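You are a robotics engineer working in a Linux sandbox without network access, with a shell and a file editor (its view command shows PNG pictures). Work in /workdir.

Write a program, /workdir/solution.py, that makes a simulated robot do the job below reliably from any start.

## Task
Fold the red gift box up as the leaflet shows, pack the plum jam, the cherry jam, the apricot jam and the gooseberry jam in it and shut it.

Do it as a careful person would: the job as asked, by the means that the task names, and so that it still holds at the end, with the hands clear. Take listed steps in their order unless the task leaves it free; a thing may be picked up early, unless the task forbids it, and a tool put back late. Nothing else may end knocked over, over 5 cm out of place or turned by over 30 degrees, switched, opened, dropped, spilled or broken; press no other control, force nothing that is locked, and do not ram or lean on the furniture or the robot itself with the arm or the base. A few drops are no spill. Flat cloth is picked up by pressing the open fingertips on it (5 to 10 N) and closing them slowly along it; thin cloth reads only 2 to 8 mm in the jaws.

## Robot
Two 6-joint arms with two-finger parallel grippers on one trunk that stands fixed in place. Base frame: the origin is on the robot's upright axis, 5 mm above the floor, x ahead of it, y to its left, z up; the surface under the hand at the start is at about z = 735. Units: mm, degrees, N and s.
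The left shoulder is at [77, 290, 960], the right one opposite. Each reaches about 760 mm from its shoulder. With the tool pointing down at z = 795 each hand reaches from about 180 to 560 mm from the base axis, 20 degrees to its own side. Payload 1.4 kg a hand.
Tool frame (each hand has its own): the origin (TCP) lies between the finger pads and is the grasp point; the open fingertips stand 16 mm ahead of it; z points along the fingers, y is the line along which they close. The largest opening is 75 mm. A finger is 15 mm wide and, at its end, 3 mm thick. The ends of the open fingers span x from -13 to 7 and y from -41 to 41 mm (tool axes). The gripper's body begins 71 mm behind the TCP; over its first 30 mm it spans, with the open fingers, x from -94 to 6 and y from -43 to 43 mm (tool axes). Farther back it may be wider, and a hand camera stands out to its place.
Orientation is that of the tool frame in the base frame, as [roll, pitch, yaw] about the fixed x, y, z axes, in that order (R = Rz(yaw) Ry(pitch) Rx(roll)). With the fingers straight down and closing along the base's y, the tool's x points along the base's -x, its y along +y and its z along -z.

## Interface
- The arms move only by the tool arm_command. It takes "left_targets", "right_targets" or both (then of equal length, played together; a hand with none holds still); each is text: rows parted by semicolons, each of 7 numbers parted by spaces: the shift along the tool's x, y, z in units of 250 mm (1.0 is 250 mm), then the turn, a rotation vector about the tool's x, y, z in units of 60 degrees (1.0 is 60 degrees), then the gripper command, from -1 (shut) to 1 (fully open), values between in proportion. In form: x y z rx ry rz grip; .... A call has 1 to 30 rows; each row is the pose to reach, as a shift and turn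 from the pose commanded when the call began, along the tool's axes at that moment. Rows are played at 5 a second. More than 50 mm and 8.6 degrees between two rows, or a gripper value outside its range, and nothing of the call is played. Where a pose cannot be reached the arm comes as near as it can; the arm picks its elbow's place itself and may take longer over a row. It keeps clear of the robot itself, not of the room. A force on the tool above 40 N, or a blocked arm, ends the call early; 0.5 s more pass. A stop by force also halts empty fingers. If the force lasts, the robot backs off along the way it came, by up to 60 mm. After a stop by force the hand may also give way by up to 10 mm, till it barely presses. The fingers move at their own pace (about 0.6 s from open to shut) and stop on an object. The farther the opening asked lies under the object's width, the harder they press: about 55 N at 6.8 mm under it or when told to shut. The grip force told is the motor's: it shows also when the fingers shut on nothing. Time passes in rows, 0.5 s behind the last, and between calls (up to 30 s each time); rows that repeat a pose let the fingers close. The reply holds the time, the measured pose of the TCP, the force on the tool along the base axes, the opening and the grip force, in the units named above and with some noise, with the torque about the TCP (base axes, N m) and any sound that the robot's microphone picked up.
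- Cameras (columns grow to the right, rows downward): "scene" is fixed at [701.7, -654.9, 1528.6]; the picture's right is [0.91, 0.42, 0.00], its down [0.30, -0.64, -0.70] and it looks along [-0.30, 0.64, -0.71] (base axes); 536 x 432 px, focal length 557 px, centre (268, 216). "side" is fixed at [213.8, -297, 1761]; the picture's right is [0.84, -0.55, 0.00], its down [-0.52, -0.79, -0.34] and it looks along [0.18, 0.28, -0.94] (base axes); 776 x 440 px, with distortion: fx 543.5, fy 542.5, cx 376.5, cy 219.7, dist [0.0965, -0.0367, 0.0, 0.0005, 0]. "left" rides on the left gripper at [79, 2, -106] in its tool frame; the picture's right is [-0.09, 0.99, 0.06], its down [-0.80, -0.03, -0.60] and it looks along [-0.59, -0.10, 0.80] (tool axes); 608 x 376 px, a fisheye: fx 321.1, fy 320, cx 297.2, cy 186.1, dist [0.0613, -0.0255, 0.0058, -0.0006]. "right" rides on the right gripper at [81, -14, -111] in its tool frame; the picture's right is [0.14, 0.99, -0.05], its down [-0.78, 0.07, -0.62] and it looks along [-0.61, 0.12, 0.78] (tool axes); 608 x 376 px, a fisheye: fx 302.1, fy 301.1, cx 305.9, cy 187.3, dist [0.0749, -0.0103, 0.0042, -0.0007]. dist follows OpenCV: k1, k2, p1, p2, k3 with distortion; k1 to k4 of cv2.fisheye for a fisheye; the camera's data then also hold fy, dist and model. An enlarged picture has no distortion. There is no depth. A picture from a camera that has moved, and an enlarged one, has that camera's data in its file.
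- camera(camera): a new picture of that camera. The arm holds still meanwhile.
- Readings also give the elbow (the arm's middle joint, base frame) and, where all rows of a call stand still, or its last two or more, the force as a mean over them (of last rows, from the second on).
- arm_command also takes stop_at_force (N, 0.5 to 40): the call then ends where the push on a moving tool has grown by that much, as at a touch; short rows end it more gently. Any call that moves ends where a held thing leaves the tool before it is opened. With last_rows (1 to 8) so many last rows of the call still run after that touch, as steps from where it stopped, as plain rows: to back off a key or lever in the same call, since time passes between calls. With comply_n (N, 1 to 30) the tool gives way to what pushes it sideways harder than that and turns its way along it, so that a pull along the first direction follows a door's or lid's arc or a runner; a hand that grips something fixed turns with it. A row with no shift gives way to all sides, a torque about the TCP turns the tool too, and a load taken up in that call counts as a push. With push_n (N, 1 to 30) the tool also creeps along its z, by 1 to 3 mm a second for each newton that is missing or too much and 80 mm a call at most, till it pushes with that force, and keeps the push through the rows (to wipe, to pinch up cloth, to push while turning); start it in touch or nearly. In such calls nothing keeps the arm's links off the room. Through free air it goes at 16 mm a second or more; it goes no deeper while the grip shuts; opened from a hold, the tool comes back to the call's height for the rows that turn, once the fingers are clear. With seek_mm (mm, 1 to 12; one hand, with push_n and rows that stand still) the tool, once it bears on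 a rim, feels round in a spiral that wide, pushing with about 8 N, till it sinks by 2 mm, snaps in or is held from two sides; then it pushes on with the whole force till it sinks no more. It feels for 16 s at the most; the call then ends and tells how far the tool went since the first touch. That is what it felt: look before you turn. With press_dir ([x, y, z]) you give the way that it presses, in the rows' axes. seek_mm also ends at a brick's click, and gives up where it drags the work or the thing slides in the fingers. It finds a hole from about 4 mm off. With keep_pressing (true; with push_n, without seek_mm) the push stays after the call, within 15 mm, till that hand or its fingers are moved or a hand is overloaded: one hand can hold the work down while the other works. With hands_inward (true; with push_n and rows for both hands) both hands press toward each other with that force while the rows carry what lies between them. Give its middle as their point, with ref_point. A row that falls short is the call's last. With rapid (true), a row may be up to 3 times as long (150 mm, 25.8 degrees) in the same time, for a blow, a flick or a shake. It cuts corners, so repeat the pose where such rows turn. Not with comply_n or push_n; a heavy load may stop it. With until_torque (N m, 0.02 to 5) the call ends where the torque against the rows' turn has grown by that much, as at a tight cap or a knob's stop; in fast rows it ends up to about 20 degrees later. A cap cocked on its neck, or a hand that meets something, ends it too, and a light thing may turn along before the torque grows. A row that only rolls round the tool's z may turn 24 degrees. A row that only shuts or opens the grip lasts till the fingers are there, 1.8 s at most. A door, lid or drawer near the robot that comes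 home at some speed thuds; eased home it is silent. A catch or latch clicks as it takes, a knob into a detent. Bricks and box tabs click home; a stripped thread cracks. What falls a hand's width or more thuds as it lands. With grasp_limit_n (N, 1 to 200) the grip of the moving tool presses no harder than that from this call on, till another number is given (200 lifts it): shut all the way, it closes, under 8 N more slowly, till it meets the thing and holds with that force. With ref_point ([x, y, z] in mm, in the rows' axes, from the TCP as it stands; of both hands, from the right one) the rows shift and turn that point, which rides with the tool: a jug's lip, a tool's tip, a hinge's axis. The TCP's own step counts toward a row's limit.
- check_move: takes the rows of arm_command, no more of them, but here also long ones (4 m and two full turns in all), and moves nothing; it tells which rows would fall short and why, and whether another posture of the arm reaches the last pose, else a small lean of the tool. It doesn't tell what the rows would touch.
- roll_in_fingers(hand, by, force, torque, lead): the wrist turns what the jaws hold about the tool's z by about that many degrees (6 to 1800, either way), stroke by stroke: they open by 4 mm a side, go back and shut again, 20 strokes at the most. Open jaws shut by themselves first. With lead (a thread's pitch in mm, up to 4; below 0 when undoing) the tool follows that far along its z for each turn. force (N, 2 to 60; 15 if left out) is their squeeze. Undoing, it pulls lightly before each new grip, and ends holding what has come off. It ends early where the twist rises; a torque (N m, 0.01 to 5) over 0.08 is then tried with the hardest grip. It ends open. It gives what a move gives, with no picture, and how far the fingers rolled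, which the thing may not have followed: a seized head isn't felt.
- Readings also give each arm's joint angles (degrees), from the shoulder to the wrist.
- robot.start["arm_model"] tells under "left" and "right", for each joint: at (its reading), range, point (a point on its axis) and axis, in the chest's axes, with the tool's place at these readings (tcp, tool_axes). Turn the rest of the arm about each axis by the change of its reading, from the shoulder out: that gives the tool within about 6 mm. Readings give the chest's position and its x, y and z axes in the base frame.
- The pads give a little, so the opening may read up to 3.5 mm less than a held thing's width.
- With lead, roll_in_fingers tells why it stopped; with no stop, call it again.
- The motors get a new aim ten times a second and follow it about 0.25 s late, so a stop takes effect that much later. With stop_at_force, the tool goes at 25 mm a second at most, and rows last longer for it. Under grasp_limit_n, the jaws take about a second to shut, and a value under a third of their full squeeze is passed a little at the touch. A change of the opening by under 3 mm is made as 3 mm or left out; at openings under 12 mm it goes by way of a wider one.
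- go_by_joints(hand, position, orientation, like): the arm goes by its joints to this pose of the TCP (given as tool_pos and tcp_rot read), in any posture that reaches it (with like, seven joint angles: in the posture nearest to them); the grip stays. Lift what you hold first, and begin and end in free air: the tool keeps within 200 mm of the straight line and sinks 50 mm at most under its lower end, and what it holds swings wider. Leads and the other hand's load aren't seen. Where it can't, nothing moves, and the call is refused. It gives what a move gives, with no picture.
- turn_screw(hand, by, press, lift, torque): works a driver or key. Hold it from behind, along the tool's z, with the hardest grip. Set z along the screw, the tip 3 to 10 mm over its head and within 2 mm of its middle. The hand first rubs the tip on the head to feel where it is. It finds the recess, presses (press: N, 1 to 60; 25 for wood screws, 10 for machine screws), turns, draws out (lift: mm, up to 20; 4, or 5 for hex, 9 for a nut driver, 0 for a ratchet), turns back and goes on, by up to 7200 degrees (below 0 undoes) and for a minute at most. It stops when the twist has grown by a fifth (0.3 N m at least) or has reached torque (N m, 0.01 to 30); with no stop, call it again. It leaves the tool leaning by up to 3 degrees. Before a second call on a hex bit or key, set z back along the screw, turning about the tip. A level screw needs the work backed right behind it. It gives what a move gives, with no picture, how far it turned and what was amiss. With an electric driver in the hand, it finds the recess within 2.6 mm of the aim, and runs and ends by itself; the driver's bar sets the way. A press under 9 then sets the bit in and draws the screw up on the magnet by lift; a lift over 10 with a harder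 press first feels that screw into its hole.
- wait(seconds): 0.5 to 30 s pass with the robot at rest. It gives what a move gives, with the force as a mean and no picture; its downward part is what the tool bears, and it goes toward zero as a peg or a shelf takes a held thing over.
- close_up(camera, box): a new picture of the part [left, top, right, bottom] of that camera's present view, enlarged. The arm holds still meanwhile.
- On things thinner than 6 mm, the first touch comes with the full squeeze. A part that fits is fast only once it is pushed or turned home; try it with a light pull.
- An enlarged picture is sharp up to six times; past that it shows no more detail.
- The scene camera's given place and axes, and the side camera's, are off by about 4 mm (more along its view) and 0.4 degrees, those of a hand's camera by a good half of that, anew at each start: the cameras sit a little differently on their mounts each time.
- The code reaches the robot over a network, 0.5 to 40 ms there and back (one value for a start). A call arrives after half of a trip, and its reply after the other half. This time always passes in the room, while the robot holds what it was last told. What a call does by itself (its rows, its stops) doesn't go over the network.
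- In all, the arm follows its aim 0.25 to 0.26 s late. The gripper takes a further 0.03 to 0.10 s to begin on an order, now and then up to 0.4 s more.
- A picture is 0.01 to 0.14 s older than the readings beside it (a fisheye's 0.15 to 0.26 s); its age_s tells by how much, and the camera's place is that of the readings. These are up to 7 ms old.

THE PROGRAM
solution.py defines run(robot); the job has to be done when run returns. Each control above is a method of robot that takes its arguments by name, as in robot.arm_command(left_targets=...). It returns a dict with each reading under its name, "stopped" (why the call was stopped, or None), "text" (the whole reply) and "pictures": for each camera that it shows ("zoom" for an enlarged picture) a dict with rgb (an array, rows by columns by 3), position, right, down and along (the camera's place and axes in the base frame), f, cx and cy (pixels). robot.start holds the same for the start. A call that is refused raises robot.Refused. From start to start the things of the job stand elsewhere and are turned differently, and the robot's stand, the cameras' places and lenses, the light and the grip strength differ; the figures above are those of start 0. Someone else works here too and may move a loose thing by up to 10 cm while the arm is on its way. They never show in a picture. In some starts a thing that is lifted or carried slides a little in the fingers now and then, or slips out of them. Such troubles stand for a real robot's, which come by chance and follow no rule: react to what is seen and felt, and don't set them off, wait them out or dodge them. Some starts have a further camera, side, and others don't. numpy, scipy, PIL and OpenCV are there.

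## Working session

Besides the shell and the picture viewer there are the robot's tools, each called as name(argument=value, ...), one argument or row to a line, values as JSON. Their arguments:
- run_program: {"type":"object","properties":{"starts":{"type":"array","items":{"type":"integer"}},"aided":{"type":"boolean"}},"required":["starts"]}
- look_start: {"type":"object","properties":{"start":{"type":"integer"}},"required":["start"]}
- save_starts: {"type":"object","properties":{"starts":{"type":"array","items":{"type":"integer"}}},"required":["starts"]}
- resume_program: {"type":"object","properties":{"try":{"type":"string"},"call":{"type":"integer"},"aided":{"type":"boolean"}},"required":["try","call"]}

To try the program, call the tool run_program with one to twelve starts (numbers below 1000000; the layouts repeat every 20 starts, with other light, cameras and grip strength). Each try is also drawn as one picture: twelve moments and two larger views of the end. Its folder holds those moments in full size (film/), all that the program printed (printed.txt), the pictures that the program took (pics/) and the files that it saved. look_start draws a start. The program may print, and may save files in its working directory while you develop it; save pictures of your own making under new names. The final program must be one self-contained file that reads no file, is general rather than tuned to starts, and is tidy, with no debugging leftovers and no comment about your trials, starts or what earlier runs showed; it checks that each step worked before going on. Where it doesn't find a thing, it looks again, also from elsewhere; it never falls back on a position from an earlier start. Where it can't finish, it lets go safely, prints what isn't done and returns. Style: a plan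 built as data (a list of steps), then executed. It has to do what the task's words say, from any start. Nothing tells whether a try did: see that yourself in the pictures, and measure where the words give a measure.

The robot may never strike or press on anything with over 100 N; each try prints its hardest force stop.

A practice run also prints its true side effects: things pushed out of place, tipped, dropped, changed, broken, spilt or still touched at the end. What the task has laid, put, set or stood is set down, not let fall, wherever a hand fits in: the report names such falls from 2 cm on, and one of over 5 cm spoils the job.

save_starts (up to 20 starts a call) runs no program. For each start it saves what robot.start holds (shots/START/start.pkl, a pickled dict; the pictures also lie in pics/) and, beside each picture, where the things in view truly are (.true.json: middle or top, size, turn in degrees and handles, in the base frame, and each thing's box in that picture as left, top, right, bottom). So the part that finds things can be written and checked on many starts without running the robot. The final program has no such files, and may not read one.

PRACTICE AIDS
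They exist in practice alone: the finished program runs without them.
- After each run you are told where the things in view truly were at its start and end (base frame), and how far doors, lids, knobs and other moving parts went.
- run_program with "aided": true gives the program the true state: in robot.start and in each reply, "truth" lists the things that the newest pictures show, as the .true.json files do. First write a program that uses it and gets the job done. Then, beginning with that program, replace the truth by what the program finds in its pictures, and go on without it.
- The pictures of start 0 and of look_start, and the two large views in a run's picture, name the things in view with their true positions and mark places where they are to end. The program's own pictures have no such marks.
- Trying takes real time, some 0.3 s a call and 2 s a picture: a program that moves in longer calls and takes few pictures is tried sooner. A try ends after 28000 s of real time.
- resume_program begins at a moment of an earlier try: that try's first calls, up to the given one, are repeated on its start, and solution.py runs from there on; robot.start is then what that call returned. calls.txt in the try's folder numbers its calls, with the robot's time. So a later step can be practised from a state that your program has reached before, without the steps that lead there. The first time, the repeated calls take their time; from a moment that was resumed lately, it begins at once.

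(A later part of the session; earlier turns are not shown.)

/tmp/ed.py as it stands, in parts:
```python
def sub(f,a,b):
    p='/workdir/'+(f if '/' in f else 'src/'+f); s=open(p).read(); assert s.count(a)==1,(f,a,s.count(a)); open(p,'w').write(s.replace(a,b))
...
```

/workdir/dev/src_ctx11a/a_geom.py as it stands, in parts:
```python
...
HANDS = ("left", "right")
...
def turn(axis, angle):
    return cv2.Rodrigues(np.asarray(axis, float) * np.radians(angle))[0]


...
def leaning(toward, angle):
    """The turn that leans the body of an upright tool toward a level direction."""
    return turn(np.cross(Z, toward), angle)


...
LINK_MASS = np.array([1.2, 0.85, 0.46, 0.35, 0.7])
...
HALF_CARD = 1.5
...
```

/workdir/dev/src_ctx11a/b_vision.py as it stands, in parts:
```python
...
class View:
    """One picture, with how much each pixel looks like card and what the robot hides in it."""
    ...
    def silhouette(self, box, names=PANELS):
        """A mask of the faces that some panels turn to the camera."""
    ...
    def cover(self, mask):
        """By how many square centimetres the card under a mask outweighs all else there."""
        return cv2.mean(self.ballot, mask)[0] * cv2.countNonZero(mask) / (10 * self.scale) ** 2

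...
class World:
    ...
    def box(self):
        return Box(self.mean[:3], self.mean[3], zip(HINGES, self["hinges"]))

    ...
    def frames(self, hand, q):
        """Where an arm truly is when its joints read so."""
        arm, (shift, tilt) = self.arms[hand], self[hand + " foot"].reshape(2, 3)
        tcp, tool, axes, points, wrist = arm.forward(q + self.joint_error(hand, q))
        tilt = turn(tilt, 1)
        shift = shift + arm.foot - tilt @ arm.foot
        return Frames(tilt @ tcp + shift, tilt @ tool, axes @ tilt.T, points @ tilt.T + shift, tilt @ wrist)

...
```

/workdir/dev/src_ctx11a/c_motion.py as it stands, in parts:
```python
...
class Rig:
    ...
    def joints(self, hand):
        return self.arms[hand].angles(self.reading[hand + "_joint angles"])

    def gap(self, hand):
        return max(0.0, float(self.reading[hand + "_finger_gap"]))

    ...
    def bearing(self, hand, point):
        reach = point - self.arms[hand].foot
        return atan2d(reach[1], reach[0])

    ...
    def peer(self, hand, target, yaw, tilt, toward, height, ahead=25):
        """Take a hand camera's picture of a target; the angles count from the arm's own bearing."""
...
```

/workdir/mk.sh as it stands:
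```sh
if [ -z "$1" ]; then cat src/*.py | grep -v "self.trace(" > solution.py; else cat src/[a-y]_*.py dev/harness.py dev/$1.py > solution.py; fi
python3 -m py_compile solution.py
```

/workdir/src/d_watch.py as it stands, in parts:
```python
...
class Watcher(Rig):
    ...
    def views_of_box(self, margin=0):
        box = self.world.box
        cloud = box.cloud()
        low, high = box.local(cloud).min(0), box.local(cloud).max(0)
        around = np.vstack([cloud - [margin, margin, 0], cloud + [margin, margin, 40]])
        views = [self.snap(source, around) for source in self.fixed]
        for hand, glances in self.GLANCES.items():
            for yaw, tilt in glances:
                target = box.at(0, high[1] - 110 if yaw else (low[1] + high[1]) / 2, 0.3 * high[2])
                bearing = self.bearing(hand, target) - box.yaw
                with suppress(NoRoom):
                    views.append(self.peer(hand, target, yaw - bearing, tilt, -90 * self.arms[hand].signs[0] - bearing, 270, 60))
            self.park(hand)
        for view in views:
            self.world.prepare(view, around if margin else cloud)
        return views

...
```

```bash
cd /workdir && sh mk.sh && wc solution.py && awk 'length>120{print FILENAME":"FNR": "$0}' src/*.py; python3 -m pyflakes solution.py 2>&1 | head; cat src/a_geom.py
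```

```text
  2035  13003 103753 solution.py
src/b_vision.py:410:             cover = sum(view.cover(cv2.subtract(view.silhouette(shape, moved), mask)) for view, mask in zip(views, taken))
src/c_motion.py:274:         return View(source, picture, {hand: self.joints(hand) for hand in HANDS}, {hand: self.gap(hand) for hand in HANDS})
src/d_watch.py:153:                     views.append(self.peer(hand, target, yaw - bearing, tilt, -90 * self.arms[hand].signs[0] - bearing, 270, 60))
src/f_fold.py:157:                     (0, 8 + length / 2, deep + 2, 9 + length / 3, push), (0, 0, deep, HALF_CARD, push / 2), (0, 70, deep, 63)]
src/f_fold.py:222:             self.trace(f"{roll:.0f} F{norm(self.reading[hand + '_wrist_force']):.0f}/{self.reading[hand + '_finger_force']:.0f}", hand)
src/y_plan.py:26:     *(fold(f"fold the {side} {end} ear in", do("fold_ear", f"{side} {end} ear"), f"{side} {end} ear", 68, f"{side} side")
python3.13: No module named pyflakes
"""Fold the gift box up, pack the four jams in it and shut it.

Lengths are in mm, angles in degrees and forces in N. The box frame has its origin in the
middle of the box's floor; u points to the left side, v to the front wall and z up.
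"""
import itertools
import re
from collections import namedtuple
from contextlib import contextmanager, suppress
from functools import cached_property, partial
from operator import itemgetter, methodcaller as do

import cv2
import numpy as np
from scipy.ndimage import map_coordinates
from scipy.optimize import linear_sum_assignment
from scipy.spatial import ConvexHull
from scipy.spatial.distance import cdist
from scipy.spatial.transform import Rotation

# ---------------------------------------------------------------- geometry

X, Y, Z = np.eye(3)
NONE = np.zeros(3)
DOWN = np.diag([-1.0, 1.0, -1.0])
HANDS = ("left", "right")
first = itemgetter(0)


def sind(angle):
    return np.sin(np.radians(angle))


def cosd(angle):
    return np.cos(np.radians(angle))


def atan2d(y, x):
    return np.degrees(np.arctan2(y, x))


def wrap(angle):
    return (angle + 180) % 360 - 180


def norm(vectors):
    return np.linalg.norm(vectors, axis=-1)


def unit(vectors):
    return vectors / (norm(vectors)[..., None] + 1e-12)


def turn(axis, angle):
    return cv2.Rodrigues(np.asarray(axis, float) * np.radians(angle))[0]


def rotvec(rotation):
    return Rotation.from_matrix(rotation).as_rotvec(degrees=True)


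def pointing(yaw, tilt=0, toward=0):
    """A tool that points down, its camera looking along `yaw`, its fingers tilted `toward`."""
    return turn([sind(toward), -cosd(toward), 0], tilt) @ turn(Z, yaw) @ DOWN


def closing(along):
    """A tool that points down and closes along a level direction."""
    return np.column_stack([np.cross(Z, along), along, -Z])


def leaning(toward, angle):
    """The turn that leans the body of an upright tool toward a level direction."""
    return turn(np.cross(Z, toward), angle)


def twist(axis, point):
    """The motion of one degree about a line, as (shift of the origin, turn)."""
    return np.radians(np.r_[np.cross(point, axis), axis])


def free_moves(axes, point):
    return [np.r_[axis, NONE] for axis in axes.T] + [twist(axis, point) for axis in axes.T]


class Camera:
    """The lens and the place of the camera that took a picture."""

    def __init__(self, picture):
        self.place = np.array(picture["position"], float)
        self.axes = np.array([picture["right"], picture["down"], picture["along"]], float).T
        self.focal = np.array([picture["f"], picture.get("fy", picture["f"])], float)
        self.centre = np.array([picture["cx"], picture["cy"]], float) - 0.5
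        self.dist = None if picture.get("dist") is None else np.array(picture["dist"], float)
        self.fisheye = picture.get("model") == "fisheye"
        self.size = np.array(picture["rgb"].shape[1::-1])

    def project(self, points):
        x, y, z = np.moveaxis((np.asarray(points) - self.place) @ self.axes, -1, 0)
        if self.fisheye:
            radius = np.hypot(x, y) + 1e-9
            angle = np.minimum(np.arctan2(radius, z), 1.5)
            scale = angle * np.polyval(np.r_[self.dist[::-1], 1], angle**2) / radius
            a, b = x * scale, y * scale
        else:
            a, b = x / np.maximum(z, 1), y / np.maximum(z, 1)
            if self.dist is not None:
                k1, k2, p1, p2, k3 = self.dist
                r2 = np.minimum(a * a + b * b, 1)
                scale = 1 + r2 * (k1 + r2 * (k2 + r2 * k3))
                a, b = (a * scale + 2 * p1 * a * b + p2 * (r2 + 2 * a * a),
                        b * scale + p1 * (r2 + 2 * b * b) + 2 * p2 * a * b)
        return np.stack([a, b], -1) * self.focal + self.centre

    def rays(self, pixels):
        flat = ((np.asarray(pixels, float) - self.centre) / self.focal).reshape(-1, 1, 2)
        if self.dist is not None:
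            undistort = cv2.fisheye.undistortPoints if self.fisheye else cv2.undistortPoints
            flat = undistort(flat, np.eye(3), self.dist)
        rays = unit(np.c_[flat[:, 0], np.ones(len(flat))]) @ self.axes.T
        return rays.reshape(np.shape(pixels)[:-1] + (3,))


# ---------------------------------------------------------------- the arms

SHELF = np.array([[-160.0, -425, 800], [160, 425, 860]])  # the slab that carries both arms
MAST = np.array([[-20.0, 0, z, 45] for z in range(880, 1700, 50)])
JOINTS = [0, 1, 3, 4, 5, 6]
STIFFNESS = np.array([80, 80, 80, 10, 10, 10.0])  # N m per radian
FRICTION_LAG = np.array([0.27, 0.28, 0.28, 0.62, 0.72, 0.72])
LOAD_LAG = np.array([0.095, 0.095, 0.095, 0.25, 0.25, 0.25])  # per N m on the motor
UPPER_ARM, FOREARM, WRIST_DROP = 264.0, np.array([245.0, 0, 60]), 74.0
WRIST = np.array([-44.0, 0, -166.3])  # where the last two axes meet, in the tool frame
LINK_MASS = np.array([1.2, 0.85, 0.46, 0.35, 0.7])
TIP = np.array([0, 0, 16.0])
HEEL = np.array([-87.0, 0, -71])  # the far edge of the gripper's body
OPEN = 75.0
# Balls (x, y, z, radius) that cover a finger, the gripper's body and the wrist motor.
FINGER_BALLS = np.array([[1, 1, 11, 5], [-3, 2, 0, 7], [-9, 3, -12, 10], [-3, 9, -28, 11],
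                         [-28, 5, -32, 11], [-6, 16, -48, 15], [-62, 10, -52, 14]], float)
BODY_BALLS = np.array([[-14, 30, -72, 22], [-14, -30, -72, 22], [-80, 32, -70, 22],
                       [-80, -32, -70, 22], [-44, 0, -112, 36], [40, 0, -112, 12],
                       [89, 0, -116, 22], [-40, 0, -174, 38]], float)
MOTOR_BALLS = np.array([[68, 0, 0, 35], [64, 0, 26, 34], [10, 0, 68, 48]], float)
FINGER_HULL = np.array([[7, 0, 16], [-4, 0, 16], [7, 2, 16], [7, 8, -10], [7, 29, -48], [7, 29, -60],
                        [7, 0, -60], [-45, 0, -30], [-97, 0, -48], [-97, 29, -52]], float)
FINGER_PLANES = [ConvexHull(part).equations for part in (
    [[7, 0, 16], [-4, 0, 16], [7, 3, 16], [-4, 2, 16], [7, 0, -10], [7, 8, -10], [-27, 0, -10], [-27, 6, -10]],
    [[7, 0, -10], [7, 8, -10], [-27, 0, -10], [-27, 6, -10], [7, 0, -30], [7, 19, -30], [-45, 0, -30], [-45, 12, -30]],
    [[7, 0, -30], [7, 19, -30], [-45, 0, -30], [-45, 12, -30], *itertools.product((7, -97), (0, 29), (-48, -90))])]

Frames = namedtuple("Frames", "tcp tool axes points wrist")


class Arm:
    """The kinematics of one arm; joint angles are taken as for the left one."""

    def __init__(self, hand, start):
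        model = start["arm_model"][hand]
        self.hand = hand
        self.foot = np.r_[model["point"][0][:2], start["chest position"][2]]
        sign = 1 if hand == "left" else -1
        self.signs = np.array([sign, 1, 1, 1, sign, sign])
        limits = np.array([self.angles(ends) for ends in np.array(model["range"]).T])
        self.low, self.high = limits.min(0), limits.max(0)

    def angles(self, reading):
        middle = np.array([0, 0, 90, 90, 90, 0.0])
        return (np.asarray(reading, float)[JOINTS] - middle) * self.signs

    def forward(self, q):
        swing = turn(Z, -q[0])
        upper, fore, wrist = (swing @ turn(Y, pitch) for pitch in np.cumsum(q[1:4]))
        shoulder = self.foot + 20 * swing[:, 0]
        elbow = shoulder + UPPER_ARM * upper[:, 2]
        knuckle = elbow + fore @ FOREARM
        centre = knuckle - WRIST_DROP * wrist[:, 2]
        tool = wrist @ turn(X, q[4]) @ turn(Z, q[5]) @ DOWN
        across = swing[:, 1]
        axes = np.array([-Z, across, across, across, wrist[:, 0], -tool[:, 2]])
        points = np.array([self.foot, shoulder, elbow, knuckle, centre, centre])
        return Frames(centre - tool @ WRIST, tool, axes, points, wrist)

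    def inverse(self, tcp, tool):
        """Joint angles for a pose; they lie outside the limits where it can't be reached."""
        centre = tcp + tool @ WRIST - self.foot
        swing = atan2d(centre[1], centre[0])
        m = turn(Z, -swing) @ tool @ DOWN
        pitch = atan2d(m[0, 2], m[2, 2])
        out = np.hypot(*centre[:2]) - 20 + WRIST_DROP * sind(pitch)
        up = centre[2] + WRIST_DROP * cosd(pitch)
        span, fore = np.hypot(out, up), norm(FOREARM)
        lift, bend = np.degrees(np.arccos(np.clip(
            [(UPPER_ARM**2 + span**2 - fore**2) / (2 * UPPER_ARM * span),
             (span**2 - UPPER_ARM**2 - fore**2) / (2 * UPPER_ARM * fore)], -1, 1)))
        shoulder = atan2d(out, up) - lift
        elbow = bend - atan2d(FOREARM[0], FOREARM[2])
        return np.array([-swing, shoulder, elbow, pitch - shoulder - elbow,
                         np.degrees(np.arcsin(-m[1, 2])), atan2d(m[1, 0], m[1, 1])])

    def rows(self, start, end):
        """The fewest even steps between two postures of which each fits into a row."""
        for count in itertools.count(int(abs(end - start).max() / 9) + 1):
            postures = np.linspace(start, end, count + 1)
            frames = [self.forward(q) for q in postures]
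            if all(norm(b.tcp - a.tcp) < 40 and norm(rotvec(b.tool @ a.tool.T)) < 8
                   for a, b in zip(frames, frames[1:])):
                return postures[1:]

    def slack(self, q):
        """How far the joints stay from their limits, from a stretched elbow and from folding into the arm's foot."""
        return min(np.min(q - self.low), np.min(self.high - q), q[2] + 62, q[1] + 62)

    def weight_torque(self, q):
        frames = self.forward(q)
        _, shoulder, elbow, knuckle, centre, _ = frames.points
        masses = np.array([(shoulder + elbow) / 2, (elbow + knuckle) / 2, centre + 60 * frames.wrist[:, 0],
                           centre, centre + frames.tool @ [10, 0, 75]])
        first = [0, 0, 1, 2, 3, 4]
        arms = [LINK_MASS[k:] @ (masses[k:] - point) for k, point in zip(first, frames.points)]
        return np.sum(np.cross(arms, -0.00981 * Z) * frames.axes, 1)

    def levers(self, q, at=TIP):
        """Rows that turn a force at a point of the tool into joint torques (N m)."""
        frames = self.forward(q)
        return np.cross(frames.axes, frames.tcp + frames.tool @ at - frames.points) / 1000


def arm_balls(frames, gap):
    """Balls that cover an arm; those of the fingers come first, the five of the upper arm last."""
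    finger = FINGER_BALLS + [0, gap / 2, 0, 0]
    hand = np.vstack([finger, finger * [1, -1, 1, 1], BODY_BALLS])
    _, shoulder, elbow, knuckle, centre, _ = frames.points
    links = np.vstack([np.linspace(knuckle, elbow, 6)[1:], np.linspace(elbow, shoulder, 6)[1:]])
    return np.vstack([np.c_[hand[:, :3] @ frames.tool.T + frames.tcp, hand[:, 3]],
                      np.c_[MOTOR_BALLS[:, :3] @ frames.wrist.T + centre, MOTOR_BALLS[:, 3]],
                      np.c_[links, [42, 44, 50, 62, 55, 48, 48, 48, 48, 55]]])


def gap_between(balls, others):
    return np.min(cdist(balls[:, :3], others[:, :3]) - balls[:, None, 3] - others[:, 3])


def gap_to_points(frames, gap, points):
    """How far an arm stays from some points."""
    body = arm_balls(frames, gap)[2 * len(FINGER_BALLS):]
    local = (points - frames.tcp) @ frames.tool
    local[:, 1] = abs(local[:, 1]) - gap / 2
    fingers = [(local @ planes[:, :3].T + planes[:, 3]).max(1) for planes in FINGER_PLANES]
    return min(np.min(fingers, initial=99), np.min(cdist(points, body[:, :3]) - body[:, 3], initial=99))


def gap_to_shelf(balls):
    outside = np.maximum(SHELF[0] - balls[:, :3], balls[:, :3] - SHELF[1])
    return np.min(norm(np.maximum(outside, 0)) + np.minimum(outside.max(1), 0) - balls[:, 3])


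# ---------------------------------------------------------------- the box

HALF_CARD = 1.5
# A panel hinges on its parent along the line through `pivot`; flat, it reaches out along `out`.
Panel = namedtuple("Panel", "parent pivot out outline")


def mirrored(half):
    return half + [(-u, v) for u, v in reversed(half)]


def make_panels():
    panels = {
        "floor": Panel(None, NONE, X, mirrored([(91.5, -76.6), (91.5, 76.5)])),
        "front": Panel("floor", 76.5 * Y, Y, mirrored([(93.2, 76.5), (93.2, 127.6)])),
        "top": Panel("front", 127.6 * Y, Y, mirrored([(89.2, 127.6), (89.2, 134.2)])),
        "inner": Panel("top", 134.2 * Y, Y, mirrored([(89, 134.2), (86, 183.8), (67, 183.8), (65, 186.7),
                                                      (35, 186.7), (33, 183.8)])),
        "back": Panel("floor", -76.6 * Y, -Y, mirrored([(91.7, -127.8), (91.7, -76.6)])),
        "lid": Panel("back", -127.8 * Y, -Y, mirrored([(88, -270.7), (88, -127.8)])),
        "flap": Panel("lid", -270.7 * Y, -Y, mirrored([(70.5, -314.3), (82.3, -270.7)])),
    }
    side = [(91.5, -74), (142.8, -74), (142.8, 74), (91.5, 74)]
    ear = [(95, 73.2), (141, 73.2), (141, 114), (131, 132.7), (95, 132.7)]
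    wing = [(87, -264.8), (129.7, -248.7), (129.7, -181.5), (118.5, -160), (112, -150), (104, -141.5),
            (94, -135.7), (87, -134.5)]
    for name, s in (("left", 1), ("right", -1)):
        def placed(outline, t=1):
            return [(s * u, t * v) for u, v in outline][::s * t]
        panels[f"{name} side"] = Panel("floor", 91.5 * s * X, s * X, placed(side))
        panels[f"{name} front ear"] = Panel(f"{name} side", 73.2 * Y, Y, placed(ear))
        panels[f"{name} back ear"] = Panel(f"{name} side", -73.2 * Y, -Y, placed(ear, -1))
        panels[f"{name} wing"] = Panel("lid", 87 * s * X, s * X, placed(wing))
    return panels


def rim_points(panel, spacing=4.0):
    """Points along a flat panel's outline, with the outward direction at each."""
    corners = np.c_[panel.outline, np.zeros(len(panel.outline))]
    points, outward = [], []
    for a, b in zip(corners, np.roll(corners, -1, 0)):
        count = int(norm(b - a) / spacing)
        points += [a + (b - a) * (k + 0.5) / count for k in range(count)]
        outward += [np.cross(unit(b - a), Z)] * count
    return np.array(points), np.array(outward)


def face_points(panel, spacing=12.0):
    outline = np.array(panel.outline, np.float32)
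    grid = itertools.product(*(np.linspace(a + 3, b - 3, max(1, round((b - a) / spacing)))
                               for a, b in zip(outline.min(0), outline.max(0))))
    return np.array([(u, v, 0) for u, v in grid if cv2.pointPolygonTest(outline, (u, v), True) > 2])


PANELS = make_panels()
HINGES = list(PANELS)[1:]
WALLS = [name for name in PANELS if "side" in name or "ear" in name]
SQUARED = ["front", "top", "inner", *(name for name in WALLS if "back" not in name)]  # by the locked front wall
RIMS = {name: rim_points(panel) for name, panel in PANELS.items()}
FACES = {name: face_points(panel) for name, panel in PANELS.items()}
BOUNDS = {name: ConvexHull(panel.outline).equations for name, panel in PANELS.items()}


def lineage(name):
    """The hinges between the floor and a panel."""
    return [] if name == "floor" else lineage(PANELS[name].parent) + [name]


def borne_by(hinges):
    """The panels that some hinges move, and the others."""
    moved = [name for name in PANELS if set(lineage(name)) & set(hinges)]
    return moved, [name for name in PANELS if name not in moved]


class Box:
    """The box at one place with its hinges at given angles."""

    def __init__(self, place, yaw, angles):
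        self.place, self.yaw, self.angles = np.array(place, float), float(yaw), dict(angles)
        self.pose, self.axes = np.r_[self.place[:2], yaw], turn(Z, yaw)
        self.locked = self.angles["front"] > 80
        self.frames = {"floor": (self.axes, self.place)}
        for name in HINGES:
            panel = PANELS[name]
            axes, origin = self.frames[panel.parent]
            bent = axes @ turn((panel.out[1], -panel.out[0], 0), self.angles[name])
            self.frames[name] = (bent, origin + (axes - bent) @ panel.pivot)

    def bent(self, angles):
        return Box(self.place, self.yaw, {**self.angles, **angles})

    def moved(self, pose):
        return Box([*pose[:2], self.place[2]], pose[2], self.angles)

    def at(self, u, v, z):
        return self.place + self.axes @ [u, v, z]

    def local(self, points):
        return (points - self.place) @ self.axes

    def on(self, name, flat):
        """Where points of the flat blank lie now."""
        axes, origin = self.frames[name]
        return np.asarray(flat, float) @ axes.T + origin

    def hinge(self, name):
        panel = PANELS[name]
        return self.frames[name][0] @ np.cross(panel.out, Z), self.on(name, panel.pivot)

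    def cloud(self, names=PANELS):
        return np.vstack([self.on(name, FACES[name]) for name in names])

    def rims(self, names):
        """Points along the outlines of some panels, with the outward direction and the normal at each."""
        parts = [(self.on(name, points), outward @ axes.T, np.tile(axes[:, 2], (len(points), 1)))
                 for name in names for (points, outward), (axes, _) in [(RIMS[name], self.frames[name])]]
        return [np.vstack(part) for part in zip(*parts)]

    def hit(self, eye, rays, names=PANELS):
        """How far rays go till they meet a panel."""
        reach = np.full(rays.shape[:-1], 1e4)
        for name in names:
            axes, origin = self.frames[name]
            start, ways = (eye - origin) @ axes, rays @ axes
            far = -start[2] / (ways[..., 2] + 1e-9)
            flat = start[:2] + far[..., None] * ways[..., :2]
            inside = np.all(flat @ BOUNDS[name][:, :2].T + BOUNDS[name][:, 2] < 1, -1)
            reach = np.where(inside & (far > 0), np.minimum(far, reach), reach)
        return reach

    def standing(self, names=PANELS):
        points = self.cloud(["floor", *names])
        return points[points[:, 2] > self.place[2] + 5]
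```

```bash
cd /workdir && sed -n 400,416p src/b_vision.py; cat src/f_fold.py
```

```text
    def search(self, views, names, step, weight):
        """Try all angles of one hinge, or of two in a row; a change costs `weight` for every ten degrees."""
        box, (moved, steady) = self.box, borne_by(names)
        taken = [view.silhouette(box, steady) for view in views]
        rated = []
        for angles in itertools.product(*(range(-12, SWING.get(name, 125), step) for name in names)):
            shape = box.bent(dict(zip(names, angles)))
            if "inner" in names:
                shape = shape.bent(dict.fromkeys(("top", "inner"), angles[-1] / 2))
            change = sum(abs(shape.angles[name] - box.angles[name]) for name in HINGES) / 10
            cover = sum(view.cover(cv2.subtract(view.silhouette(shape, moved), mask)) for view, mask in zip(views, taken))
            rated.append((COVER * cover - weight * change, shape))
        best = sorted(rated, key=first)[-70:]
        _, shape = max(((rating + sum(view.rim_support(shape, moved, step / 2) for view in views), shape)
                        for rating, shape in best), key=first)
        self.expect(**shape.angles)

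# ---------------------------------------------------------------- folding

WALL = 51.3
SPAN = 69.0  # between the pinning fingertip and the edge that the other one pinches
PIN, SQUEEZE = 28.0, 15.0
ROLLS = [-3, *range(0, 29, 4)]


class Pinch(namedtuple("Pinch", "anchor out finger pitch")):
    """One fingertip pins the card at `anchor`; the other, farther `out`, lifts an edge as the hand rolls."""

    def aim(self, roll, gap=OPEN):
        twist = turn(Z, -6 * np.sign(self.pitch))  # the fingertip's lower corner is to meet the edge
        tool = leaning(-self.out, roll) @ twist @ turn(self.out, self.pitch) @ closing(-self.finger * self.out)
        return Aim(self.anchor, tool, gap, self.finger, -PIN * (Z + 0.22 * self.out))


def pinch_ways(box, outward, reach, offsets):
    out, hands = box.axes @ outward, HANDS[::-1] if outward @ (X - Y) > 0 else HANDS
    for hand, pitch, along, finger in itertools.product(hands, (-6, 6, -13, 13, -20, 20), offsets, (1, -1)):
        pinch = Pinch(box.at(0, 0, HALF_CARD) + reach * out + along * np.cross(Z, out), out, finger, pitch * finger)
        wide = [pinch.aim(2).shifted(8 * out + height * Z) for height in (75, 9)]
        yield Way(hand, [*wide, pinch.aim(ROLLS[0]), pinch.aim(ROLLS[-1]), pinch.aim(ROLLS[-1], 20)], style=pinch)


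def ear_ways(box, name):
    """The jaws twist an ear round its crease; at first the inner finger props the side up."""
    s, t = (1 if "left" in name else -1), (1 if "front" in name else -1)
    start = box.angles[name]

    def toward(angle):
        return box.axes @ [-s * sind(angle), t * cosd(angle), 0]

    def gripped(heading, reach, gap=5):
        return heading, gap, corner + reach * toward(heading) + gap / 2 * toward(heading + 90)

    corner = box.at(s * 94, t * 73.2, 27)
    # Heading of the pads, opening, and the inner finger's edge that is next to the crease.
    keys = [(heading, gap, corner + back * toward(180) + inset * toward(90))
            for heading, gap, back, inset in ((45, 70, 25, 9), (55, 66, 25, 0), (75, 48, 20, 0), (92, 28, 12, 2))]
    if start > 50:
        keys = [gripped(start, 18, 30)]
    keys += [gripped(*key) for key in np.linspace((105, 18), (142, 25), 4)]
    keys += [gripped(117, 20), gripped(85, 22), gripped(85, 22, 26)]
    for lean, hand, sign in itertools.product((0, 8, -8, 16), HANDS[::t], (-s, s)):
        aims = []
        for heading, gap, edge in keys:
            point = edge + (15 + 8 * sign) * toward(heading) - gap / 2 * toward(heading + 90)
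            tool = leaning(X, lean) @ closing(np.cross(sign * toward(heading), Z))
            aims.append(Aim(point - 15 * sind(lean) * X, tool, gap))
        yield Way(hand, [aims[0].shifted(55 * Z), *aims[:-3]], [*aims[-3:], aims[-1].shifted(55 * Z)])


def wall_aims(box, end, keys, u=0, pitch=0, flip=1):
    """Aims at the front (1) or the back (-1) of the box.

    A key holds the finger (1 is the outer one), its way out from the crease and its height,
    the hand's lean outward, the opening, and the push outward and upward.
    """
    out, outer = end * box.axes[:, 1], end * flip
    tool = leaning(box.axes[:, 0], pitch) @ closing(outer * out)
    return [Aim(box.at(u, end * (76.5 + v), z), leaning(out, lean) @ tool, gap, finger * outer, outward * out + up * Z)
            for finger, v, z, lean, gap, outward, up in keys]


def wall_choices(box, end, keys):
    for pitch, u, flip in itertools.product((0, 10, -10), (0, 25, -25), (1, -1)):
        yield wall_aims(box, end, keys, u, pitch, flip)


def edge_of(box, name):
    """How far along the box and how high the outer edge of the inner wall, the lid or the flap is."""
    return box.local(box.on(name, [0, {"inner": 183.8, "lid": -270.7, "flap": -314.3}[name], 0]))[1:]


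def lifting_ways(box, name, arc, back):
    """A fingertip slides under the raised edge of a panel and takes the card up along the rest of an arc."""
    (v, z), gap = edge_of(box, name), arc[0][4]
    end, reach, low = int(np.sign(v)), abs(v) - 76.5, max(0.4 * z, z - 12)
    wedge = [(1, reach + ahead, low + up, 55, gap, push, 0)
             for ahead, up, push in ((16, 50, 0), (16, 0, 0), (-23, 0, -1))]
    for aims in wall_choices(box, end, [*wedge, *itertools.dropwhile(lambda key: key[2] < low - 15, arc)]):
        eased = [aim.but(force=NONE) for aim in aims[back]]
        yield Way(HANDS[end < 0], aims, [*eased, eased[-1].backed(55)])


def front_ways(box):
    arc = [(1, 85 * cosd(a), 85 * sind(a), 55 - a / 5, 45, -2.5 * sind(a), 2.5 * cosd(a)) for a in range(10, 101, 15)]
    arc += [(1, -5 - 33 * sind(a), 53 + 33 * cosd(a), 35, 45, -6 * cosd(a), -6 * sind(a)) for a in range(30, 91, 20)]
    return lifting_ways(box, "inner", arc, slice(-2, -9, -2))


def back_ways(box):
    """The jaws take the back up by the flap; once that is folded, the shut hand lifts the lid instead."""
    name, reach, gap = ("flap", 157, 45) if box.angles["flap"] < 35 else ("lid", 120, 0)
    arc = [(1, (51 + reach) * cosd(a), (51 + reach) * sind(a), 55 - a / 6, gap, -sind(a), cosd(a))
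           for a in range(5, 96, 15)]
    arc += [(1, -reach * sind(a), 51 + reach * cosd(a), 40, gap, -1.3 * cosd(a), -1.3 * sind(a)) for a in (20, 35, 50)]
    return lifting_ways(box, name, arc, slice(-2, -6, -1))


def rolling_ways(box):
    """The jaws fold the inner wall down; the hand then pitches till its heel lies on the ridge."""
    keys = []
    for share, off in ((0, 14), (0.5, HALF_CARD)):
        shape = box.bent({name: box.angles[name] + share * (goal - box.angles[name])
                          for name, goal in (("front", 92), ("top", 50), ("inner", 40))})
        _, v, z = box.local(shape.on("inner", [0, 164, -off]))
        keys.append((-1, v - 76.5, z, 35, 50, -6 * share, 0))
    keys += [(1, 1, 28, 35, 47, -2, -7), (1, 0, 20, 25, 38, -3, -7), (1, 0, 19, 12, 23, -3, -5),
             (1, 0, 19, 0, 10, -2, -2)]
    for u in (-55, -45):
        aims = wall_aims(box, 1, keys, u) + wall_aims(box, 1, [(0, -3.5, 25, 0, 10, 0, 0)], u, 26)
        heel = aims[-1].by("heel")
        heel = heel.shifted((55 - box.local(heel.point)[2]) * Z)
        yield Way("left", [aims[0].backed(40), *aims],
                  [heel.but(force=-28 * Z), heel.but(force=-15 * Z, gap=50), aims[-2].but(gap=50).shifted(75 * Z)])


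def along_hinge(box, name, keys, sign):
    """Aims that point down the hinge of an ear or a wing, with one ahead of them and one after.

    A key holds the heading of the pads, the opening, and the inner finger's edge out from the hinge and inward;
    it may end in a push toward the panel that bears the hinge.
    """
    panel, s = PANELS[name], 1 if "left" in name else -1
    flat, up, depth = ([87 * s, -237, 0], -Y, 88) if "wing" in name else ([118 * s, panel.pivot[1], 0], s * X, 50)
    axes = box.frames[panel.parent][0]
    out, inward, corner, aims = axes @ panel.out, axes[:, 2], box.on(name, flat), []
    for heading, gap, beyond, inside, *push in keys:
        radial, across = (cosd(angle) * out + sind(angle) * inward for angle in (heading, heading + 90))
        x, z = sign * radial, -axes @ up
        point = corner + beyond * out + inside * inward + (15 + 8 * sign) * radial - gap / 2 * across
        aims.append(Aim(point, np.column_stack([x, np.cross(z, x), z]), gap, 0, -sum(push) * out))
    return [aims[0].backed(depth), *aims, aims[-1].backed(depth)]


def wing_ways(box, name):
    """The jaws twist a wing round its crease."""
    gripped = [(a, 5, r * cosd(a) - 2.5 * sind(a), r * sind(a) + 2.5 * cosd(a))
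               for a, r in ((105, 15), (115, 18), (126, 21), (100, 20), (70, 20))]
    for start in (35, 45, 55):
        keys = [(start, 75, -10, 16 + 43 * sind(box.angles["flap"])), (start, 75, -10, 12), (58, 52, -10, 2),
                (74, 38, -10, 2), (92, 20, -8, 3), *gripped, (70, 20, -2.5, 22)]
        aims = along_hinge(box, name, keys, -1)
        yield Way("right", aims[:-4], aims[-4:])


def creasing_ways(box, name):
    """The jaws straddle a half-folded ear or wing and the panel that bears it, and press them flat together."""
    length, styles = (43, [(-1, 44, 3), (1, 64, 0.6)]) if "wing" in name else (60, [(-1, 44, 0), (1, 44, 0)])
    tip = length * cosd(box.angles[name]) + 10
    for sign, gap, push in styles:
        for heading in (0, 20) if gap < 50 else (0,):  # wide jaws pass on both sides of the flap
            deep, inside = -45 - 13 * sign, 14 + 0.32 * length - heading / 5
            keys = [(heading, gap, tip + 2.5 + 2.5 * sign, inside), (heading, gap, 0, inside),
                    (0, 8 + length / 2, deep + 2, 9 + length / 3, push), (0, 0, deep, HALF_CARD, push / 2), (0, 70, deep, 63)]
            aims = along_hinge(box, name, keys, sign)
            yield Way("right", aims[:-2], aims[-2:])


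def flap_ways(box):
    """The jaws twist the flap round its crease while they hold the lid back."""
    # The opening, and the angles of the back wall, the lid and the flap.
    keys = [(50,), (4,), (4, 38, 8, 60), (4, 36, 6, 108), (4, 44, 18, 75), (4, 50, 26, 55), (40, 48, 26, 53)]
    for u, pitch in itertools.product((0, 30, -30), (20, 30, 40)):
        aims = []
        for gap, *angles in keys:
            shape = box.bent(dict(zip(lineage("flap"), angles)))
            x, z, y = shape.frames["flap"][0].T
            aims.append(Aim(shape.on("flap", [u, -282, 0]), np.column_stack([-x, y, z]) @ turn(Y, -pitch), gap))
        yield Way("right", [aims[0].backed(60), *aims[:4]], [*aims[4:], aims[-1].backed(50)])


def floor_pins(box, hand):
    return pins(box, hand, [(0, -15), (0, -30), (0, -45)], 25)


def ridge_pins(box, hand):
    return [aims[0] for aims in wall_choices(box, 1, [(0, -12, 52, 60, 0, 0, -20)])]


def firm_pins(box, hand):
    return [*pins(box, hand, [(0, -30), (0, -10)], 28), *ridge_pins(box, hand)]


class Folder(Worker):
    """The robot, folding card."""

    def __init__(self, robot):
        super().__init__(robot)
        self.slipped = set()  # the kinds of pinch that have lost a panel's edge

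    def begin_pinch(self, name, reach, offsets):
        """Go to a way of pinching a panel; if there is room for it, to one of a kind that hasn't slipped."""
        def kind(way):
            return name, way.hand, way.style.finger, way.style.pitch > 0

        def ways(box):
            return (way for way in pinch_ways(box, PANELS[name].out, reach, offsets) if kind(way) not in self.slipped)

        spare = [wall for wall in WALLS if name not in lineage(wall)]
        if not self.choose(ways(self.world.box), spare=spare, ample=0)[1]:
            self.slipped.clear()
        way = self.begin(ways, spare=spare)
        return way, spare, kind(way)

    def pinch(self, name, reach, offsets, least, dwell, further=()):
        """Roll about the pinned fingertip while the jaws squeeze the edge, down to an opening of `least`."""
        way, spare, kind = self.begin_pinch(name, reach, offsets)
        hand, (_, beside, start, *_), pinch = way.hand, way.aims, way.style
        self.move(hand, beside, start.shifted(7 * Z), rest=0)
        self.settle(hand, pinch.out)
        self.move(hand, start.shifted(NONE), start.but(force=0.7 * start.force), stride=4, rest=0)
        rolls = ROLLS + [roll for roll in further if self.room(hand, [pinch.aim(roll)], spare=spare) > 0]
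        share, creep = 0.7, []
        for roll in rolls[:1] + rolls + rolls[-1:]:
            share = min(1, share + (32 - norm(self.reading[hand + "_wrist_force"])) / PIN)
            squeeze = max(8, SQUEEZE - PIN / 2 * sind(roll))  # the push on the pin helps to close the jaws
            aim = pinch.aim(roll, min(self.gap(hand), SPAN))
            self.move(hand, aim.but(force=share * aim.force), rest=0, jaws=0, grasp_limit_n=squeeze)
            self.trace(f"{roll:.0f} F{norm(self.reading[hand + '_wrist_force']):.0f}/{self.reading[hand + '_finger_force']:.0f}", hand)
            creep.append(self.where(hand, pinch.finger).point @ pinch.out)
            if self.gap(hand) < max(least, 40 * (roll >= ROLLS[-1])) or creep[-1] > min(creep) + 5:
                break
        if roll < 20:
            self.slipped.add(kind)
        self.wait(max(dwell, 0.5))
        aim = self.hands[hand].aim.but(gap=OPEN)
        self.move(hand, aim.but(force=aim.force / 2), rest=0, grasp_limit_n=200)
        self.move(hand, aim.shifted(3 * Z), aim.backed(25).shifted(55 * Z), rest=0)

    def raise_side(self, name):
        """Work a side up by a stroke; the last one goes so far over that it springs back to upright."""
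        angle = self.world[name]
        inset = min(SPAN - WALL * cosd(angle) - HALF_CARD * sind(angle), 36)
        self.pinch(name, 91.5 - inset, (0, 25, -25, 50, -50),
                   least=45 if angle < 10 else 5, dwell=15 * (inset > 30), further=(32, 36))

    def lift_edge(self, name):
        """Pinch a flat end of the blank up until a fingertip fits under it; tell whether that was needed."""
        v, z = edge_of(self.world.box, name)
        if z < 8:
            self.pinch(name, abs(v) - np.sqrt(SPAN**2 - z**2), (0, 12, -12, 22, -22), least=50, dwell=8)
        return z < 8

    def fold_ear(self, name):
        spots = [(0, -v * PANELS[name].out[1]) for v in (130, 160)]
        self.stroke(lambda box: ear_ways(box, name), lambda box, hand: pins(box, hand, spots, 22, 70), 10)

    def raise_front(self):
        if not self.lift_edge("inner"):
            self.stroke(front_ways, floor_pins, 5, stride=6)
            self.world.expect(front=52, top=25, inner=25)

    def back_out(self, hand, reason):
        self.wait(3)
        self.move(hand, self.where(hand).but(gap=50), rest=2)
        raise Trouble(reason)

    def lock_front(self):
        """Press the ridge down; till the tabs click home, work the jaws so that they find their slots."""
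        hand, aims, (heel, opened, clear), *_ = self.begin(rolling_ways, floor_pins)
        clicks = self.clicks
        self.follow(hand, aims[1:-1], stride=5)
        if self.where(hand).tcp[2] > aims[-2].tcp[2] + 17:
            self.back_out(hand, "the creases are still too stiff")
        self.follow(hand, aims[-1:], stride=5)
        for share in (0, 0.25, 0.45, 0.65, 0.85, 1):
            if share > 0.3 and self.gap(hand) > 12.3:
                self.back_out(hand, "the tabs stand on the floor short of their slots")
            self.move(hand, heel.but(force=share * heel.force), rest=2)
            self.trace("", hand)
        for gap in (14, 9, 13, 6, 16, 10):
            if self.clicks < clicks + 2:
                self.move(hand, heel.but(gap=gap), rest=4)
                self.trace(gap, hand)
        self.move(hand, opened, rest=2)
        self.move(hand, clear)

    def crease(self, name, holds=ridge_pins):
        self.stroke(lambda box: creasing_ways(box, name), holds, 3)

    def raise_back(self):
        if not self.lift_edge("flap"):
            self.stroke(back_ways, ridge_pins, 5, stride=12)
            self.world.expect(back=46, lid=24)

    def fold_wing(self, name):
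        if self.world[name] < 45:
            self.stroke(lambda box: wing_ways(box, name), firm_pins, 3)
        else:
            self.crease(name, firm_pins)

    def fold_flap(self):
        self.stroke(flap_ways, ridge_pins, 3)
        self.world.expect(flap=53)
```

```bash
cd /workdir && python3 - <<'E'
exec(open('/workdir/ed.py').read())
sub('src/b_vision.py','''            cover = sum(view.cover(cv2.subtract(view.silhouette(shape, moved), mask)) for view, mask in zip(views, taken))''','''            cover = sum(view.cover(cv2.subtract(view.silhouette(shape, moved), mask))
                        for view, mask in zip(views, taken))''')
sub('src/c_motion.py','''        return View(source, picture, {hand: self.joints(hand) for hand in HANDS}, {hand: self.gap(hand) for hand in HANDS})''','''        return View(source, picture, {hand: self.joints(hand) for hand in HANDS},
                    {hand: self.gap(hand) for hand in HANDS})''')
sub('src/d_watch.py','''                bearing = self.bearing(hand, target) - box.yaw
                with suppress(NoRoom):
                    views.append(self.peer(hand, target, yaw - bearing, tilt, -90 * self.arms[hand].signs[0] - bearing, 270, 60))''','''                bearing, toward = self.bearing(hand, target) - box.yaw, -90 * self.arms[hand].signs[0]
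                with suppress(NoRoom):
                    views.append(self.peer(hand, target, yaw - bearing, tilt, toward - bearing, 270, 60))''')
sub('src/f_fold.py','''                    (0, 8 + length / 2, deep + 2, 9 + length / 3, push), (0, 0, deep, HALF_CARD, push / 2), (0, 70, deep, 63)]''','''                    (0, 8 + length / 2, deep + 2, 9 + length / 3, push), (0, 0, deep, HALF_CARD, push / 2),
                    (0, 70, deep, 63)]''')
sub('src/y_plan.py','''f"{side} {end} ear", 68, f"{side} side")
      for end in ("front", "back") for side in HANDS),''','''f"{side} {end} ear", 68,
           f"{side} side") for end in ("front", "back") for side in HANDS),''')
sub('src/a_geom.py','''        first = [0, 0, 1, 2, 3, 4]
        arms = [LINK_MASS[k:] @ (masses[k:] - point) for k, point in zip(first, frames.points)]''','''        arms = [LINK_MASS[k:] @ (masses[k:] - point) for k, point in zip((0, 0, 1, 2, 3, 4), frames.points)]''')
sub('src/f_fold.py','''        twist = turn(Z, -6 * np.sign(self.pitch))  # the fingertip's lower corner is to meet the edge
        tool = leaning(-self.out, roll) @ twist @''','''        skew = turn(Z, -6 * np.sign(self.pitch))  # the fingertip's lower corner is to meet the edge
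        tool = leaning(-self.out, roll) @ skew @''')
E
sh mk.sh && awk 'length>120' solution.py | wc -l; sh mk.sh x7; cat sm.sh
```

```text
0
# compact summary of a run: tries per step, troubles
for r in "$@"; do python3 - $r <<'PY'
import sys,re
r=sys.argv[1]; t=open(f'/workdir/runs/{r}/log.txt').read()
out=[]
for blk in t.split('\n== ')[1:]:
    k,title=blk.split('\n')[0].split(' ',1); n=blk.count('\nlook'); sl=blk.count('slide [')
    tr=[m[:60] for m in re.findall(re.escape(title)+r': (.*)',blk)]
    base={'2':4,'3':4,'8':3,'12':3,'13':2,'14':2}.get(k,1)
    if n>base or tr or sl or 'RESCUE' in blk: out.append(f"{k}:{n}"+'s'*sl+'R'*blk.count('RESCUE')+(str(tr) if tr else ''))
print(r,' '.join(out),'FAILED'*('FAILED' in t))
PY
done
```

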